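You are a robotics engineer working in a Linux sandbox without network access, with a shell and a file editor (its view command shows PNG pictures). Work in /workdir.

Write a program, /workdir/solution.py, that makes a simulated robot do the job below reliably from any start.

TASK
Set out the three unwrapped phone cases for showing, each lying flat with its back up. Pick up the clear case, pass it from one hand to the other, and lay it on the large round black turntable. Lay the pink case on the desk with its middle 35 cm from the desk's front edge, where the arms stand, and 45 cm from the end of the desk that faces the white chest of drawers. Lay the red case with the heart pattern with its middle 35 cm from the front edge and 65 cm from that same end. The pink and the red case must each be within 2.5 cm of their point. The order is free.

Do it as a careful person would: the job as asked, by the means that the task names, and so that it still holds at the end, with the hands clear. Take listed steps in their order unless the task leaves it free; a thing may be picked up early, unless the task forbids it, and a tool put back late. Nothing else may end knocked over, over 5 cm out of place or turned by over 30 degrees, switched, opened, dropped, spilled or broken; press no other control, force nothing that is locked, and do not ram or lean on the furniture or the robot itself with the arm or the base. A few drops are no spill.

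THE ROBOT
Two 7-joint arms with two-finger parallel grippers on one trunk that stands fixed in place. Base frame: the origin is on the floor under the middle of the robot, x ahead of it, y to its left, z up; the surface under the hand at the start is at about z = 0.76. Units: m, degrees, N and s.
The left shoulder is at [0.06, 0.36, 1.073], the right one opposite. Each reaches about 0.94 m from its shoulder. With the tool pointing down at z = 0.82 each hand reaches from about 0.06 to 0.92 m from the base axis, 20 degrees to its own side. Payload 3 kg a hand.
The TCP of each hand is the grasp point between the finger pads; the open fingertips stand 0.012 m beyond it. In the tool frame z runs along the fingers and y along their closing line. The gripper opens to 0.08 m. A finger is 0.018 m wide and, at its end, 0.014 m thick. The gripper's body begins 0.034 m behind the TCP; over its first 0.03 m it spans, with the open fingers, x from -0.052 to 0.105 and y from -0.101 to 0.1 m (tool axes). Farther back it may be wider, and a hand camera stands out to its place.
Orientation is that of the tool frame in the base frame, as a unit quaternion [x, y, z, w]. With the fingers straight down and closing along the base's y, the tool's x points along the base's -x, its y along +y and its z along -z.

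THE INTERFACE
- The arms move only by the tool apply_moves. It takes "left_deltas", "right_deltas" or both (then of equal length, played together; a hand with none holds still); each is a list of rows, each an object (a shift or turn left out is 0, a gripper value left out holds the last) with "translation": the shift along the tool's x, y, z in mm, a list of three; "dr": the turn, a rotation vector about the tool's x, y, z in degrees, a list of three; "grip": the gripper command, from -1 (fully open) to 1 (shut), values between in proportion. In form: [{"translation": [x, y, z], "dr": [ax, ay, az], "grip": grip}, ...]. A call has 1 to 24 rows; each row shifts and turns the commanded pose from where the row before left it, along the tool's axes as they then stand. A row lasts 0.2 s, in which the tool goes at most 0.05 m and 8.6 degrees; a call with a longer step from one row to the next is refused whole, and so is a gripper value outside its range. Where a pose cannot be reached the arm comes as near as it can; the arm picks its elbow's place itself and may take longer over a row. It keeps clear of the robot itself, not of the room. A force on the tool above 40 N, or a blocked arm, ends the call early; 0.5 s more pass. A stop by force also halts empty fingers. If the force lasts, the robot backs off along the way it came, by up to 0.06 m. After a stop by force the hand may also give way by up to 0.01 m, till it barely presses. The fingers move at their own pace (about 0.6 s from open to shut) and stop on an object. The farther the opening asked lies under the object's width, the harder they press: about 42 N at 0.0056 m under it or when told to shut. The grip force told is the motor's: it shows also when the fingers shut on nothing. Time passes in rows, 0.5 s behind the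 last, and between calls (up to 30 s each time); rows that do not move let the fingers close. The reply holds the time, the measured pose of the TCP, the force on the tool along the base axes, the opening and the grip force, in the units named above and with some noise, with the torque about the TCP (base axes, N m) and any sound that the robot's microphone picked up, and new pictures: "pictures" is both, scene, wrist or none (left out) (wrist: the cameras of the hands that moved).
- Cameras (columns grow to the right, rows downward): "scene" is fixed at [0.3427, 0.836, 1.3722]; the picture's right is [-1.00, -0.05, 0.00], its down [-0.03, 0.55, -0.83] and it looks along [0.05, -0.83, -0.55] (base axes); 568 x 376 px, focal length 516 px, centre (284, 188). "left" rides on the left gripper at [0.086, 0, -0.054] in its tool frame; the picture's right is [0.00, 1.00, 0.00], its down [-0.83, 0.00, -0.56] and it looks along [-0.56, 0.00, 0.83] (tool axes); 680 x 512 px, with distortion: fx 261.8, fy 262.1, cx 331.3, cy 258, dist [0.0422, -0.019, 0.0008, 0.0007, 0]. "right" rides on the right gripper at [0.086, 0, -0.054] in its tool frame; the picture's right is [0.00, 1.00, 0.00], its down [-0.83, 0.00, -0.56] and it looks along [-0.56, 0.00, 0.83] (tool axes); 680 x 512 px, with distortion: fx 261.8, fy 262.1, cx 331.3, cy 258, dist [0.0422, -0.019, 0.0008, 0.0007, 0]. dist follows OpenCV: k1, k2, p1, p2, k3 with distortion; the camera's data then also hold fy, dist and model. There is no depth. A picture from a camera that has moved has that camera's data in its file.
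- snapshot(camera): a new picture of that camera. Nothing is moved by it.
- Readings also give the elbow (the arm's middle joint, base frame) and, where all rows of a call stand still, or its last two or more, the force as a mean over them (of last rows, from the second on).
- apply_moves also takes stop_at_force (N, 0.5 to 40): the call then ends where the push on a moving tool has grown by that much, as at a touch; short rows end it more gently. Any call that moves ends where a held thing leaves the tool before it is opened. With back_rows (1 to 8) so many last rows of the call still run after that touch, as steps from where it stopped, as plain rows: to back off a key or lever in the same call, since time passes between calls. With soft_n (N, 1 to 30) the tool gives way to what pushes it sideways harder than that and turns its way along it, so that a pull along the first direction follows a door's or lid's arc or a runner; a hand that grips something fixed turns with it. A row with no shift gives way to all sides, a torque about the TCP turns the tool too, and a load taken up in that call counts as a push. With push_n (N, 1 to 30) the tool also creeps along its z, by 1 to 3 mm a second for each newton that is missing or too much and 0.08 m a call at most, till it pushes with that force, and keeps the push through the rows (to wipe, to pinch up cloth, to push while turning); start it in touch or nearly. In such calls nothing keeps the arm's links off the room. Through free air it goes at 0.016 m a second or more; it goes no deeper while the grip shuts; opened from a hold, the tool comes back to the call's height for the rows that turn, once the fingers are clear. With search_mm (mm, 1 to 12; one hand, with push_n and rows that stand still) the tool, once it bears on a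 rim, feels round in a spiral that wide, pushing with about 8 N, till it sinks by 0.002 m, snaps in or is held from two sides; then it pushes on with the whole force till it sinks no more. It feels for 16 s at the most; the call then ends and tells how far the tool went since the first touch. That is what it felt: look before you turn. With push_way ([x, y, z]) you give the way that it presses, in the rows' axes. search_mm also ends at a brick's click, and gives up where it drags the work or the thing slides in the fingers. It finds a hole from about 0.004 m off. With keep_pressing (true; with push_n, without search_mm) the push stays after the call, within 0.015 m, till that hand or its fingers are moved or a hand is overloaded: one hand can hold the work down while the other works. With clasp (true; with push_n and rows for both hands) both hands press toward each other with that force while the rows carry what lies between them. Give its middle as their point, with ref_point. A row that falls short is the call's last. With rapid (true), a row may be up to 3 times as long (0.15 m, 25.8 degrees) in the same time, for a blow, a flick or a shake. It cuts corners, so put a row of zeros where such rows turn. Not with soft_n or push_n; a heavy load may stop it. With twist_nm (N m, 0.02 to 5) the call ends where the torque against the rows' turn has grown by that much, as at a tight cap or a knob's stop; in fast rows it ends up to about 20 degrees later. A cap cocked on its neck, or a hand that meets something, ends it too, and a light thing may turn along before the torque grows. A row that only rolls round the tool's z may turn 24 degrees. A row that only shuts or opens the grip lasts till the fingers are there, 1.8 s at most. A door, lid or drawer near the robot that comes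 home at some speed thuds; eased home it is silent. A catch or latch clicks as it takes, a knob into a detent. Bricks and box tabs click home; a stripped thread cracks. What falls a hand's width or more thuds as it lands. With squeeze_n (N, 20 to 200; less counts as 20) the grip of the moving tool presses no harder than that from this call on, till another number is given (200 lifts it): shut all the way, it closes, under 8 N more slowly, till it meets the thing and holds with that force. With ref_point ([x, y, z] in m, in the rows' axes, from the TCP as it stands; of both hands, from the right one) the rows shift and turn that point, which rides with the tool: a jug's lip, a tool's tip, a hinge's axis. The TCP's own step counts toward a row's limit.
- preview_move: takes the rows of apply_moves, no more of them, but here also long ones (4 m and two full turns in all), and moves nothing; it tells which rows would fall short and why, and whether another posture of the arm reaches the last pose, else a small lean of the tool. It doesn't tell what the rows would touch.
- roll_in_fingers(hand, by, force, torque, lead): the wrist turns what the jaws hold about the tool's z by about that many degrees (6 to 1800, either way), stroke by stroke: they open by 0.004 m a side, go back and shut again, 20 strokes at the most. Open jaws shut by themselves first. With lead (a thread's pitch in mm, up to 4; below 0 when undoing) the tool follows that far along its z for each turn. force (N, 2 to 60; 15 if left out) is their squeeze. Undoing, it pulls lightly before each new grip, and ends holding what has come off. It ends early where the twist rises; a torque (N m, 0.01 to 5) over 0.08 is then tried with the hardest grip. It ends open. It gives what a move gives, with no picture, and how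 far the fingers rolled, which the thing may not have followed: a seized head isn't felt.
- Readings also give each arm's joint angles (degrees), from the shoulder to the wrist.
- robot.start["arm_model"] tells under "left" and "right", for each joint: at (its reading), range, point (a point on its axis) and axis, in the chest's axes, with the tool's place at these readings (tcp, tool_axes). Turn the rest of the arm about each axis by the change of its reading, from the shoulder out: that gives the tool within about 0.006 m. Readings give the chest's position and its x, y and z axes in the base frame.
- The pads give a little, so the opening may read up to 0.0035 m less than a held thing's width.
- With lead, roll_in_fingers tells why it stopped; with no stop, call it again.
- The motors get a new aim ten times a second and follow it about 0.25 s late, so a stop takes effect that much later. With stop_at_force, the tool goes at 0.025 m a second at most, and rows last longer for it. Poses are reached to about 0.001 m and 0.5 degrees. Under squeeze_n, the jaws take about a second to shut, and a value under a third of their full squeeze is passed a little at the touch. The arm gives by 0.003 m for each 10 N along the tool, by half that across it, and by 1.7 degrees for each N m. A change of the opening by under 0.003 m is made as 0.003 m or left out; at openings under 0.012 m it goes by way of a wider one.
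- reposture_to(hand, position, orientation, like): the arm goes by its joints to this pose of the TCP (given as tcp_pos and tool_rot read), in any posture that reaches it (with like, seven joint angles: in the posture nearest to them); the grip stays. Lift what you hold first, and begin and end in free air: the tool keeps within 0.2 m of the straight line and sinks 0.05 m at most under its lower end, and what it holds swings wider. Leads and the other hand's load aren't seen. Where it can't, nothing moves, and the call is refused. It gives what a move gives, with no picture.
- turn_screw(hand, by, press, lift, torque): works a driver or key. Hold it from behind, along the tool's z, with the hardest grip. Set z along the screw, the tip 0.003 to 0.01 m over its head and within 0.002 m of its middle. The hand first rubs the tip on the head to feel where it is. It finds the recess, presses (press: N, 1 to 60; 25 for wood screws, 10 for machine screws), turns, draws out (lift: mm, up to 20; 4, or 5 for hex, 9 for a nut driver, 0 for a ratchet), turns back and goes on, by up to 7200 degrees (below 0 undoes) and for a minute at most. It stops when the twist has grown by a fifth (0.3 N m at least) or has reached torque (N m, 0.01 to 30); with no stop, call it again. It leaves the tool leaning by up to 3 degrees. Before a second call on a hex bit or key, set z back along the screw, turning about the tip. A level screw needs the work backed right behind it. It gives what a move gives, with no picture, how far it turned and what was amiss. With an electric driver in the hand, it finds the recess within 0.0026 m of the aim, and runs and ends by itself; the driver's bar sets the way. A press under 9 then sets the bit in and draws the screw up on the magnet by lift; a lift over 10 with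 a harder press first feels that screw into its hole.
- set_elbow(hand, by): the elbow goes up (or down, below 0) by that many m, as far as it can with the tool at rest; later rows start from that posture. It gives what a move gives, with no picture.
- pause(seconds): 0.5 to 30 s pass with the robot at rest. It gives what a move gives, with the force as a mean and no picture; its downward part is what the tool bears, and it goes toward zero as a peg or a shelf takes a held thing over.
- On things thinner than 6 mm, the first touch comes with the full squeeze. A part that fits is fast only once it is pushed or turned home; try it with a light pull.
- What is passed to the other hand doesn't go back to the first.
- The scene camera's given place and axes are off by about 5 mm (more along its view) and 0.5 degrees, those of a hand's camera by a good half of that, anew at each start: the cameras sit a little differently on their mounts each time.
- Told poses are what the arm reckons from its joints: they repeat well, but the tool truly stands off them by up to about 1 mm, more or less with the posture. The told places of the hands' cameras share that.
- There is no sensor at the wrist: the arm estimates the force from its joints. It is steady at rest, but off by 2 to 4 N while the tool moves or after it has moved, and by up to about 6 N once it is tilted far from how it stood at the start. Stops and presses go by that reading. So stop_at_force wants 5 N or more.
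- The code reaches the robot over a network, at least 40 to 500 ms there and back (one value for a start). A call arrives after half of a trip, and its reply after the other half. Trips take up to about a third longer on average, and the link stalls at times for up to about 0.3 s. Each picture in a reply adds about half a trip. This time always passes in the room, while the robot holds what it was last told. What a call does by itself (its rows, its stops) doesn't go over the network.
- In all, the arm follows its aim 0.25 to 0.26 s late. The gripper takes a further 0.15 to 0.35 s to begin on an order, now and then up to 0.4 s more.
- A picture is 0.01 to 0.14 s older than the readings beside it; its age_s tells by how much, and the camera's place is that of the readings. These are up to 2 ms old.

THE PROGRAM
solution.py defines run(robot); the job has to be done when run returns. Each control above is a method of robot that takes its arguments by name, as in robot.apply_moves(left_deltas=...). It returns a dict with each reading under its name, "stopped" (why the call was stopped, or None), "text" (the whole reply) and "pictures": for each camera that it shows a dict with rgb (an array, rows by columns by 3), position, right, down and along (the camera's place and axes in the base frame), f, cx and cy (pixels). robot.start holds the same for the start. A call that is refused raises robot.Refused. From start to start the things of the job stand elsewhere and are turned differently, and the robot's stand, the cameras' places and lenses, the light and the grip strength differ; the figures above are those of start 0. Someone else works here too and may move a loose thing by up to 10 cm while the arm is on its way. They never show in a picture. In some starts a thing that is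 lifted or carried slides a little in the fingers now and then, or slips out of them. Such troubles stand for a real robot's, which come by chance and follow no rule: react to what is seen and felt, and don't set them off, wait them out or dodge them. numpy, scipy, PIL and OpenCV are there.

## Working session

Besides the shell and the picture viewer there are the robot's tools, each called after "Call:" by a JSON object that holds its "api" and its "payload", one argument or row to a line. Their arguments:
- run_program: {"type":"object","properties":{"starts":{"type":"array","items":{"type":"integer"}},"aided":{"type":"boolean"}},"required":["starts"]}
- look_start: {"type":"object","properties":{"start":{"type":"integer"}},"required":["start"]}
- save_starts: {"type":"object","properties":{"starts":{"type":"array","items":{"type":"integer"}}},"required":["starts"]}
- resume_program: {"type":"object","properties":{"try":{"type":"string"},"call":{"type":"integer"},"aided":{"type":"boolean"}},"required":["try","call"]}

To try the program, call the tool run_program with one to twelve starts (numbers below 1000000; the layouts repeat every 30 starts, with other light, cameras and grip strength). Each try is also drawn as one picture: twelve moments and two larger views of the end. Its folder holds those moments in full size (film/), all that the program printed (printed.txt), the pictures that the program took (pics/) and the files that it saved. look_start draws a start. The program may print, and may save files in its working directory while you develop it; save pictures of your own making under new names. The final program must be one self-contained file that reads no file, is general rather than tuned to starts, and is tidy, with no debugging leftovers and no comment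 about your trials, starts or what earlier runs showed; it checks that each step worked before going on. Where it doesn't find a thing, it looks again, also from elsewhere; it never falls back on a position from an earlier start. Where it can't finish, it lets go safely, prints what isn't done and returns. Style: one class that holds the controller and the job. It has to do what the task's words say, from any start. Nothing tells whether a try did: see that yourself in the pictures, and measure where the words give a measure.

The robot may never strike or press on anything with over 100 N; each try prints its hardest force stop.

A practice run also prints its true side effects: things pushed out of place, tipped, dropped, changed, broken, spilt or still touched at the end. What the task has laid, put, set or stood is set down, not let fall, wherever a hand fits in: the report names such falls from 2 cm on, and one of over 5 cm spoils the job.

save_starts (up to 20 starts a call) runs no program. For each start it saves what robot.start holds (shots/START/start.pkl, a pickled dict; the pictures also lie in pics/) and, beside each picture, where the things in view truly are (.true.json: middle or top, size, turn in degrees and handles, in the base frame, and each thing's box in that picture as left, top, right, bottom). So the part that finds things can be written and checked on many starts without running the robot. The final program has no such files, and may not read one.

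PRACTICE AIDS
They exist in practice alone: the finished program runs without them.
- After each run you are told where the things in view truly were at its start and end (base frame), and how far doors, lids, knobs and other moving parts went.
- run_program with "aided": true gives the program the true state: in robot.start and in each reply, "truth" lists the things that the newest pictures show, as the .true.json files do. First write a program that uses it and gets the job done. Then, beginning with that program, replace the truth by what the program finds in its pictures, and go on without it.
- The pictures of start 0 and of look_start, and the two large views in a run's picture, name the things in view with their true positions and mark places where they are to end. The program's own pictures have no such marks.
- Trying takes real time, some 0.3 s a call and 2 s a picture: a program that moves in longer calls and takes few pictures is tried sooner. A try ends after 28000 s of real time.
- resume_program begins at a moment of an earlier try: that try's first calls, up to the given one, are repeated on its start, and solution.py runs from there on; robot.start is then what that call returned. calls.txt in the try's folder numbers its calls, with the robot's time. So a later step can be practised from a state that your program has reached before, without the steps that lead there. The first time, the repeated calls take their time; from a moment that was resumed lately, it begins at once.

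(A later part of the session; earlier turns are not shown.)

Call:
{"api": "run_program", "payload": {
  "starts": [1020,1021,1022,1023,1024,1025]
}}

```text
start 1020: the program ran to its end; ended at 165 s after 100 calls; force stops 0; side effects: none; picture: runs/032_start1020/film.png
truly, at the start (base frame, m): clear argyle phone case middle [0.33, 0.045, 0.766], turned -90.0 degrees; turntable top [0.76, -0.195, 0.799], turned -90.0 degrees; pink argyle phone case middle [0.394, -0.061, 0.766], turned -90.0 degrees; right side of the desk top [0.59, -0.05, 0.76], turned -90.0 degrees; red heart phone case middle [0.379, 0.254, 0.766], turned -90.0 degrees; desk middle [0.571, 0.45, 0.38], turned -90.0 degrees; spray pump middle [0.525, -0.435, 0.891], slid to -0.0 (shut 0.0, open 0.006); printer 7 key middle [0.666, -0.358, 0.813], slid to -0.0 (shut 0.0, open 0.002); turntable power key middle [0.682, -0.195, 0.776], slid to -0.0 (shut 0.0, open 0.002); printer 4 key middle [0.691, -0.358, 0.813], slid to -0.0 (shut 0.0, open 0.002); microfibre cloth middle [0.544, -0.252, 0.761], its own corners [[0.468, -0.186, 0.761], [0.479, -0.324, 0.761], [0.616, -0.317, 0.761], [0.605, -0.18, 0.761]], 100% lying open; printer 8 key middle [0.666, -0.386, 0.813], slid to -0.0 (shut 0.0, open 0.002); printer 1 key middle [0.716, -0.358, 0.813], slid to -0.0 (shut 0.0, open 0.002); turntable platter middle [0.76, -0.195, 0.796], turned to -0.0 degrees (shut 0.0, open 360.0); printer 5 key middle [0.691, -0.386, 0.813], slid to -0.0 (shut 0.0, open 0.002); printer 2 key middle [0.716, -0.386, 0.813], slid to -0.0 (shut 0.0, open 0.002)
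truly, at the end (base frame, m): clear argyle phone case middle [0.75, -0.195, 0.805], turned -50.0 degrees; turntable top [0.76, -0.195, 0.799], turned -90.0 degrees; pink argyle phone case middle [0.537, -0.044, 0.766], turned -90.0 degrees; right side of the desk top [0.59, -0.05, 0.76], turned -90.0 degrees; red heart phone case middle [0.537, 0.155, 0.766], turned -90.0 degrees; desk middle [0.571, 0.45, 0.38], turned -90.0 degrees; spray pump middle [0.525, -0.435, 0.891], slid to -0.0 (shut 0.0, open 0.006); screen cleaner spray middle [0.525, -0.435, 0.819], turned -90.0 degrees; printer 9 key middle [0.666, -0.414, 0.813], slid to -0.0 (shut 0.0, open 0.002); printer print key middle [0.666, -0.442, 0.813], slid to -0.0 (shut 0.0, open 0.002); printer 8 key middle [0.666, -0.386, 0.813], slid to -0.0 (shut 0.0, open 0.002); printer 7 key middle [0.666, -0.358, 0.813], slid to -0.0 (shut 0.0, open 0.002); printer 6 key middle [0.691, -0.414, 0.813], slid to -0.0 (shut 0.0, open 0.002); printer 0 key middle [0.691, -0.442, 0.813], slid to -0.0 (shut 0.0, open 0.002); printer 5 key middle [0.691, -0.386, 0.813], slid to -0.0 (shut 0.0, open 0.002); printer 4 key middle [0.691, -0.358, 0.813], slid to -0.0 (shut 0.0, open 0.002)
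truly, parts that move: spray pump slides from 0 (shut) to 6 (open) mm: -0 at the start, -0 to -0 on the way, -0 at the end; printer 7 key slides from 0 (shut) to 2 (open) mm: -0 at the start, -0 to -0 on the way, -0 at the end; turntable power key slides from 0 (shut) to 2 (open) mm: -0 at the start, -0 to -0 on the way, -0 at the end; printer 4 key slides from 0 (shut) to 2 (open) mm: -0 at the start, -0 to -0 on the way, -0 at the end; printer 8 key slides from 0 (shut) to 2 (open) mm: -0 at the start, -0 to -0 on the way, -0 at the end; printer 1 key slides from 0 (shut) to 2 (open) mm: -0 at the start, -0 to -0 on the way, -0 at the end; turntable platter turns from 0 (shut) to 360 (open) degrees: -0 at the start, -0.4 to -0 on the way, -0.4 at the end; printer 5 key slides from 0 (shut) to 2 (open) mm: -0 at the start, -0 to -0 on the way, -0 at the end
All three cases are set out.

start 1021: the program ran to its end; ended at 199 s after 115 calls; force stops 0; side effects: none; picture: runs/032_start1021/film.png
truly, at the start (base frame, m): clear argyle phone case middle [0.322, 0.034, 0.766], turned 81.0 degrees; turntable top [0.81, -0.195, 0.799], turned -90.0 degrees; pink argyle phone case middle [0.316, -0.138, 0.766], turned -90.0 degrees; right side of the desk top [0.64, -0.05, 0.76], turned -90.0 degrees; red heart phone case middle [0.35, 0.226, 0.766], turned -90.0 degrees; desk middle [0.621, 0.45, 0.38], turned -90.0 degrees; microfibre cloth middle [0.594, -0.252, 0.761], its own corners [[0.518, -0.186, 0.761], [0.529, -0.323, 0.761], [0.666, -0.317, 0.761], [0.655, -0.18, 0.761]], 100% lying open; spray pump middle [0.575, -0.435, 0.891], slid to -0.0 (shut 0.0, open 0.006); screen cleaner spray middle [0.575, -0.435, 0.819], turned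 -90.0 degrees; printer 7 key middle [0.716, -0.358, 0.813], slid to -0.0 (shut 0.0, open 0.002); turntable power key middle [0.732, -0.195, 0.776], slid to -0.0 (shut 0.0, open 0.002); printer 8 key middle [0.716, -0.386, 0.813], slid to -0.0 (shut 0.0, open 0.002); printer 4 key middle [0.741, -0.358, 0.813], slid to -0.0 (shut 0.0, open 0.002); printer 9 key middle [0.716, -0.414, 0.813], slid to -0.0 (shut 0.0, open 0.002); printer 5 key middle [0.741, -0.386, 0.813], slid to -0.0 (shut 0.0, open 0.002); printer 1 key middle [0.766, -0.358, 0.813], slid to -0.0 (shut 0.0, open 0.002)
truly, at the end (base frame, m): clear argyle phone case middle [0.798, -0.195, 0.805], turned -52.0 degrees; turntable top [0.81, -0.195, 0.799], turned -90.0 degrees; pink argyle phone case middle [0.584, -0.051, 0.766], turned -90.0 degrees; right side of the desk top [0.64, -0.05, 0.76], turned -90.0 degrees; red heart phone case middle [0.584, 0.151, 0.766], turned -90.0 degrees; desk middle [0.621, 0.45, 0.38], turned -90.0 degrees; spray pump middle [0.575, -0.435, 0.891], slid to -0.0 (shut 0.0, open 0.006); screen cleaner spray middle [0.575, -0.435, 0.819], turned -90.0 degrees; phone middle [0.5, 0.472, 0.765], turned -90.0 degrees; printer 9 key middle [0.716, -0.414, 0.813], slid to -0.0 (shut 0.0, open 0.002); printer print key middle [0.716, -0.442, 0.813], slid to -0.0 (shut 0.0, open 0.002); printer 8 key middle [0.716, -0.386, 0.813], slid to -0.0 (shut 0.0, open 0.002); printer 7 key middle [0.716, -0.358, 0.813], slid to -0.0 (shut 0.0, open 0.002); printer 6 key middle [0.741, -0.414, 0.813], slid to -0.0 (shut 0.0, open 0.002); printer 0 key middle [0.741, -0.442, 0.813], slid to -0.0 (shut 0.0, open 0.002); printer 5 key middle [0.741, -0.386, 0.813], slid to -0.0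 (shut 0.0, open 0.002)
truly, parts that move: spray pump slides from 0 (shut) to 6 (open) mm: -0 at the start, -0 to -0 on the way, -0 at the end; printer 7 key slides from 0 (shut) to 2 (open) mm: -0 at the start, -0 to -0 on the way, -0 at the end; turntable power key slides from 0 (shut) to 2 (open) mm: -0 at the start, -0 to -0 on the way, -0 at the end; printer 8 key slides from 0 (shut) to 2 (open) mm: -0 at the start, -0 to -0 on the way, -0 at the end; printer 4 key slides from 0 (shut) to 2 (open) mm: -0 at the start, -0 to -0 on the way, -0 at the end; printer 9 key slides from 0 (shut) to 2 (open) mm: -0 at the start, -0 to -0 on the way, -0 at the end; printer 5 key slides from 0 (shut) to 2 (open) mm: -0 at the start, -0 to -0 on the way, -0 at the end; printer 1 key slides from 0 (shut) to 2 (open) mm: -0 at the start, -0 to -0 on the way, -0 at the end
The clear case: it is no longer under the finger.
All three cases are set out.

start 1022: the program ran to its end; ended at 163 s after 102 calls; force stops 0; side effects: none; picture: runs/032_start1022/film.png
truly, at the start (base frame, m): clear argyle phone case middle [0.335, 0.032, 0.766], turned -83.0 degrees; turntable top [0.76, -0.195, 0.799], turned -90.0 degrees; pink argyle phone case middle [0.324, -0.122, 0.766], turned -90.0 degrees; right side of the desk top [0.59, -0.05, 0.76], turned -90.0 degrees; red heart phone case middle [0.381, 0.233, 0.766], turned -90.0 degrees; desk middle [0.571, 0.45, 0.38], turned -90.0 degrees; printer 7 key middle [0.666, -0.358, 0.813], slid to -0.0 (shut 0.0, open 0.002); turntable power key middle [0.682, -0.195, 0.776], slid to -0.0 (shut 0.0, open 0.002); printer 4 key middle [0.691, -0.358, 0.813], slid to -0.0 (shut 0.0, open 0.002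); red flower phone case middle [0.716, 0.308, 0.767], turned -84.0 degrees; turntable platter middle [0.76, -0.195, 0.796], turned to -0.0 degrees (shut 0.0, open 360.0); red flower case bag middle [0.713, 0.307, 0.767]; printer 1 key middle [0.716, -0.358, 0.813], slid to -0.0 (shut 0.0, open 0.002); printer 8 key middle [0.666, -0.386, 0.813], slid to -0.0 (shut 0.0, open 0.002); printer 5 key middle [0.691, -0.386, 0.813], slid to -0.0 (shut 0.0, open 0.002); spray pump middle [0.525, -0.435, 0.891], slid to -0.0 (shut 0.0, open 0.006)
truly, at the end (base frame, m): clear argyle phone case middle [0.748, -0.198, 0.805], turned -51.0 degrees; turntable top [0.76, -0.195, 0.799], turned -90.0 degrees; pink argyle phone case middle [0.541, -0.047, 0.766], turned -90.0 degrees; right side of the desk top [0.59, -0.05, 0.76], turned -90.0 degrees; red heart phone case middle [0.54, 0.155, 0.766], turned -90.0 degrees; desk middle [0.571, 0.45, 0.38], turned -90.0 degrees; spray pump middle [0.525, -0.435, 0.891], slid to -0.0 (shut 0.0, open 0.006); screen cleaner spray middle [0.525, -0.435, 0.819], turned -90.0 degrees; printer 9 key middle [0.666, -0.414, 0.813], slid to -0.0 (shut 0.0, open 0.002); printer print key middle [0.666, -0.442, 0.813], slid to -0.0 (shut 0.0, open 0.002); printer 8 key middle [0.666, -0.386, 0.813], slid to -0.0 (shut 0.0, open 0.002); printer 7 key middle [0.666, -0.358, 0.813], slid to -0.0 (shut 0.0, open 0.002); printer 6 key middle [0.691, -0.414, 0.813], slid to -0.0 (shut 0.0, open 0.002); printer 0 key middle [0.691, -0.442, 0.813], slid to -0.0 (shut 0.0, open 0.002); printer 5 key middle [0.691, -0.386, 0.813], slid to -0.0 (shut 0.0, open 0.002); printer 4 key middle [0.691, -0.358, 0.813], slid to -0.0 (shut 0.0, open 0.002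)
truly, parts that move: printer 7 key slides from 0 (shut) to 2 (open) mm: -0 at the start, -0 to -0 on the way, -0 at the end; turntable power key slides from 0 (shut) to 2 (open) mm: -0 at the start, -0 to -0 on the way, -0 at the end; printer 4 key slides from 0 (shut) to 2 (open) mm: -0 at the start, -0 to -0 on the way, -0 at the end; turntable platter turns from 0 (shut) to 360 (open) degrees: -0 at the start, -0.2 to -0 on the way, -0.2 at the end; printer 1 key slides from 0 (shut) to 2 (open) mm: -0 at the start, -0 to -0 on the way, -0 at the end; printer 8 key slides from 0 (shut) to 2 (open) mm: -0 at the start, -0 to -0 on the way, -0 at the end; printer 5 key slides from 0 (shut) to 2 (open) mm: -0 at the start, -0 to -0 on the way, -0 at the end; spray pump slides from 0 (shut) to 6 (open) mm: -0 at the start, -0 to -0 on the way, -0 at the end
All three cases are set out.

start 1023: the program ran to its end; ended at 197 s after 103 calls; force stops 0; side effects: none; picture: runs/032_start1023/film.png
truly, at the start (base frame, m): clear argyle phone case middle [0.316, 0.033, 0.766], turned 33.0 degrees; turntable top [0.76, -0.145, 0.799], turned -90.0 degrees; pink argyle phone case middle [0.364, -0.168, 0.766], turned -90.0 degrees; right side of the desk top [0.59, 0.0, 0.76], turned -90.0 degrees; red heart phone case middle [0.36, 0.21, 0.766], turned -90.0 degrees; desk middle [0.571, 0.5, 0.38], turned -90.0 degrees; microfibre cloth middle [0.544, -0.202, 0.761], its own corners [[0.468, -0.136, 0.761], [0.479, -0.274, 0.761], [0.616, -0.267, 0.761], [0.605, -0.13, 0.761]], 100% lying open; spray pump middle [0.525, -0.385, 0.891], slid to -0.0 (shut 0.0, open 0.006); printer 7 key middle [0.666, -0.308, 0.813], slid to -0.0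 (shut 0.0, open 0.002); turntable power key middle [0.682, -0.145, 0.776], slid to -0.0 (shut 0.0, open 0.002); printer 4 key middle [0.691, -0.308, 0.813], slid to -0.0 (shut 0.0, open 0.002); printer 8 key middle [0.666, -0.336, 0.813], slid to -0.0 (shut 0.0, open 0.002); printer 1 key middle [0.716, -0.308, 0.813], slid to -0.0 (shut 0.0, open 0.002); printer 5 key middle [0.691, -0.336, 0.813], slid to -0.0 (shut 0.0, open 0.002); screen cleaner spray middle [0.525, -0.385, 0.819], turned -90.0 degrees; red flower phone case middle [0.716, 0.358, 0.767], turned -84.0 degrees
truly, at the end (base frame, m): clear argyle phone case middle [0.748, -0.146, 0.805], turned -50.0 degrees; turntable top [0.76, -0.145, 0.799], turned -89.0 degrees; pink argyle phone case middle [0.54, 0.002, 0.766], turned -90.0 degrees; right side of the desk top [0.59, 0.0, 0.76], turned -90.0 degrees; red heart phone case middle [0.539, 0.202, 0.766], turned -90.0 degrees; desk middle [0.571, 0.5, 0.38], turned -90.0 degrees; spray pump middle [0.525, -0.385, 0.891], slid to -0.0 (shut 0.0, open 0.006); screen cleaner spray middle [0.525, -0.385, 0.819], turned -90.0 degrees; printer print key middle [0.666, -0.392, 0.813], slid to -0.0 (shut 0.0, open 0.002); printer 9 key middle [0.666, -0.364, 0.813], slid to -0.0 (shut 0.0, open 0.002); printer 8 key middle [0.666, -0.336, 0.813], slid to -0.0 (shut 0.0, open 0.002); printer 0 key middle [0.691, -0.392, 0.813], slid to -0.0 (shut 0.0, open 0.002); printer 6 key middle [0.691, -0.364, 0.813], slid to -0.0 (shut 0.0, open 0.002); printer 7 key middle [0.666, -0.308, 0.813], slid to -0.0 (shut 0.0, open 0.002); printer 5 key middle [0.691, -0.336, 0.813], slid to -0.0 (shut 0.0, open 0.002); phone middle [0.45, 0.481, 0.765], turned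 -90.0 degrees
truly, parts that move: spray pump slides from 0 (shut) to 6 (open) mm: -0 at the start, -0 to -0 on the way, -0 at the end; printer 7 key slides from 0 (shut) to 2 (open) mm: -0 at the start, -0 to -0 on the way, -0 at the end; turntable power key slides from 0 (shut) to 2 (open) mm: -0 at the start, -0 to -0 on the way, -0 at the end; printer 4 key slides from 0 (shut) to 2 (open) mm: -0 at the start, -0 to -0 on the way, -0 at the end; printer 8 key slides from 0 (shut) to 2 (open) mm: -0 at the start, -0 to -0 on the way, -0 at the end; printer 1 key slides from 0 (shut) to 2 (open) mm: -0 at the start, -0 to -0 on the way, -0 at the end; printer 5 key slides from 0 (shut) to 2 (open) mm: -0 at the start, -0 to -0 on the way, -0 at the end; printer 9 key slides from 0 (shut) to 2 (open) mm: -0 at the start, -0 to -0 on the way, -0 at the end
All three cases are set out.

start 1024: the program ran to its end; ended at 224 s after 119 calls; force stops 0; side effects: none; picture: runs/032_start1024/film.png
truly, at the start (base frame, m): clear argyle phone case middle [0.33, 0.094, 0.766], turned -90.0 degrees; turntable top [0.76, -0.195, 0.799], turned -90.0 degrees; pink argyle phone case middle [0.348, -0.133, 0.766], turned -90.0 degrees; right side of the desk top [0.59, -0.05, 0.76], turned -90.0 degrees; red heart phone case middle [0.302, 0.197, 0.766], turned -90.0 degrees; desk middle [0.571, 0.45, 0.38], turned -90.0 degrees; turntable power key middle [0.682, -0.195, 0.776], slid to -0.0 (shut 0.0, open 0.002); turntable platter middle [0.76, -0.195, 0.796], turned to -0.0 degrees (shut 0.0, open 360.0); printer 7 key middle [0.666, -0.358, 0.813], slid to -0.0 (shut 0.0, open 0.002); display turntable middle [0.76, -0.195, 0.775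], turned -90.0 degrees; printer 4 key middle [0.691, -0.358, 0.813], slid to -0.0 (shut 0.0, open 0.002); microfibre cloth middle [0.544, -0.252, 0.761], its own corners [[0.468, -0.186, 0.761], [0.479, -0.324, 0.761], [0.616, -0.317, 0.761], [0.605, -0.18, 0.761]], 100% lying open; printer 1 key middle [0.716, -0.358, 0.813], slid to -0.0 (shut 0.0, open 0.002); printer 8 key middle [0.666, -0.386, 0.813], slid to -0.0 (shut 0.0, open 0.002); printer 5 key middle [0.691, -0.386, 0.813], slid to -0.0 (shut 0.0, open 0.002); printer 2 key middle [0.716, -0.386, 0.813], slid to -0.0 (shut 0.0, open 0.002)
truly, at the end (base frame, m): clear argyle phone case middle [0.746, -0.195, 0.805], turned -49.0 degrees; turntable top [0.76, -0.195, 0.799], turned -90.0 degrees; pink argyle phone case middle [0.537, -0.048, 0.766], turned -90.0 degrees; right side of the desk top [0.59, -0.05, 0.76], turned -90.0 degrees; red heart phone case middle [0.535, 0.15, 0.766], turned -89.0 degrees; desk middle [0.571, 0.45, 0.38], turned -90.0 degrees; spray pump middle [0.525, -0.435, 0.891], slid to -0.0 (shut 0.0, open 0.006); screen cleaner spray middle [0.525, -0.435, 0.819], turned -90.0 degrees; printer 9 key middle [0.666, -0.414, 0.813], slid to -0.0 (shut 0.0, open 0.002); printer print key middle [0.666, -0.442, 0.813], slid to -0.0 (shut 0.0, open 0.002); printer 8 key middle [0.666, -0.386, 0.813], slid to -0.0 (shut 0.0, open 0.002); printer 7 key middle [0.666, -0.358, 0.813], slid to -0.0 (shut 0.0, open 0.002); printer 6 key middle [0.691, -0.414, 0.813], slid to -0.0 (shut 0.0, open 0.002); printer 0 key middle [0.691, -0.442, 0.813], slid to -0.0 (shut 0.0, open 0.002); printer 5 key middle [0.691, -0.386, 0.813], slid to -0.0 (shut 0.0, open 0.002); printer 4 key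 middle [0.691, -0.358, 0.813], slid to -0.0 (shut 0.0, open 0.002)
truly, parts that move: turntable power key slides from 0 (shut) to 2 (open) mm: -0 at the start, -0 to -0 on the way, -0 at the end; turntable platter turns from 0 (shut) to 360 (open) degrees: -0 at the start, -0.1 to -0 on the way, -0 at the end; printer 7 key slides from 0 (shut) to 2 (open) mm: -0 at the start, -0 to -0 on the way, -0 at the end; printer 4 key slides from 0 (shut) to 2 (open) mm: -0 at the start, -0 to -0 on the way, -0 at the end; printer 1 key slides from 0 (shut) to 2 (open) mm: -0 at the start, -0 to -0 on the way, -0 at the end; printer 8 key slides from 0 (shut) to 2 (open) mm: -0 at the start, -0 to -0 on the way, -0 at the end; printer 5 key slides from 0 (shut) to 2 (open) mm: -0 at the start, -0 to -0 on the way, -0 at the end; printer 2 key slides from 0 (shut) to 2 (open) mm: -0 at the start, -0 to -0 on the way, -0 at the end
The pink case: the finger did not go into its hole.
All three cases are set out.

start 1025: the program ran to its end; ended at 177 s after 102 calls; force stops 0; side effects: none; picture: runs/032_start1025/film.png
truly, at the start (base frame, m): clear argyle phone case middle [0.27, 0.105, 0.766], turned -88.0 degrees; turntable top [0.76, -0.195, 0.799], turned -90.0 degrees; pink argyle phone case middle [0.253, -0.105, 0.766], turned -90.0 degrees; right side of the desk top [0.59, -0.05, 0.76], turned -90.0 degrees; red heart phone case middle [0.278, 0.253, 0.766], turned -90.0 degrees; desk middle [0.571, 0.45, 0.38], turned -90.0 degrees; spray pump middle [0.525, -0.435, 0.891], slid to -0.0 (shut 0.0, open 0.006); microfibre cloth middle [0.544, -0.252, 0.761], its own corners [[0.468, -0.186, 0.761], [0.479, -0.324, 0.761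], [0.616, -0.317, 0.761], [0.605, -0.18, 0.761]], 100% lying open; screen cleaner spray middle [0.525, -0.435, 0.819], turned -90.0 degrees; printer 7 key middle [0.666, -0.358, 0.813], slid to -0.0 (shut 0.0, open 0.002); turntable power key middle [0.682, -0.195, 0.776], slid to -0.0 (shut 0.0, open 0.002); printer 8 key middle [0.666, -0.386, 0.813], slid to -0.0 (shut 0.0, open 0.002); printer 4 key middle [0.691, -0.358, 0.813], slid to -0.0 (shut 0.0, open 0.002); printer 5 key middle [0.691, -0.386, 0.813], slid to -0.0 (shut 0.0, open 0.002); printer 9 key middle [0.666, -0.414, 0.813], slid to -0.0 (shut 0.0, open 0.002); printer 1 key middle [0.716, -0.358, 0.813], slid to -0.0 (shut 0.0, open 0.002)
truly, at the end (base frame, m): clear argyle phone case middle [0.746, -0.194, 0.805], turned -50.0 degrees; turntable top [0.76, -0.195, 0.799], turned -90.0 degrees; pink argyle phone case middle [0.539, -0.049, 0.766], turned -90.0 degrees; right side of the desk top [0.59, -0.05, 0.76], turned -90.0 degrees; red heart phone case middle [0.54, 0.152, 0.766], turned -90.0 degrees; desk middle [0.571, 0.45, 0.38], turned -90.0 degrees; spray pump middle [0.525, -0.435, 0.891], slid to -0.0 (shut 0.0, open 0.006); screen cleaner spray middle [0.525, -0.435, 0.819], turned -90.0 degrees; printer 9 key middle [0.666, -0.414, 0.813], slid to -0.0 (shut 0.0, open 0.002); printer print key middle [0.666, -0.442, 0.813], slid to -0.0 (shut 0.0, open 0.002); printer 8 key middle [0.666, -0.386, 0.813], slid to -0.0 (shut 0.0, open 0.002); printer 7 key middle [0.666, -0.358, 0.813], slid to -0.0 (shut 0.0, open 0.002); printer 6 key middle [0.691, -0.414, 0.813], slid to -0.0 (shut 0.0, open 0.002); printer 0 key middle [0.691, -0.442, 0.813], slid to -0.0 (shut 0.0,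 open 0.002); printer 5 key middle [0.691, -0.386, 0.813], slid to -0.0 (shut 0.0, open 0.002); printer 4 key middle [0.691, -0.358, 0.813], slid to -0.0 (shut 0.0, open 0.002)
truly, parts that move: spray pump slides from 0 (shut) to 6 (open) mm: -0 at the start, -0 to -0 on the way, -0 at the end; printer 7 key slides from 0 (shut) to 2 (open) mm: -0 at the start, -0 to -0 on the way, -0 at the end; turntable power key slides from 0 (shut) to 2 (open) mm: -0 at the start, -0 to -0 on the way, -0 at the end; printer 8 key slides from 0 (shut) to 2 (open) mm: -0 at the start, -0 to -0 on the way, -0 at the end; printer 4 key slides from 0 (shut) to 2 (open) mm: -0 at the start, -0 to -0 on the way, -0 at the end; printer 5 key slides from 0 (shut) to 2 (open) mm: -0 at the start, -0 to -0 on the way, -0 at the end; printer 9 key slides from 0 (shut) to 2 (open) mm: -0 at the start, -0 to -0 on the way, -0 at the end; printer 1 key slides from 0 (shut) to 2 (open) mm: -0 at the start, -0 to -0 on the way, -0 at the end
All three cases are set out.
```

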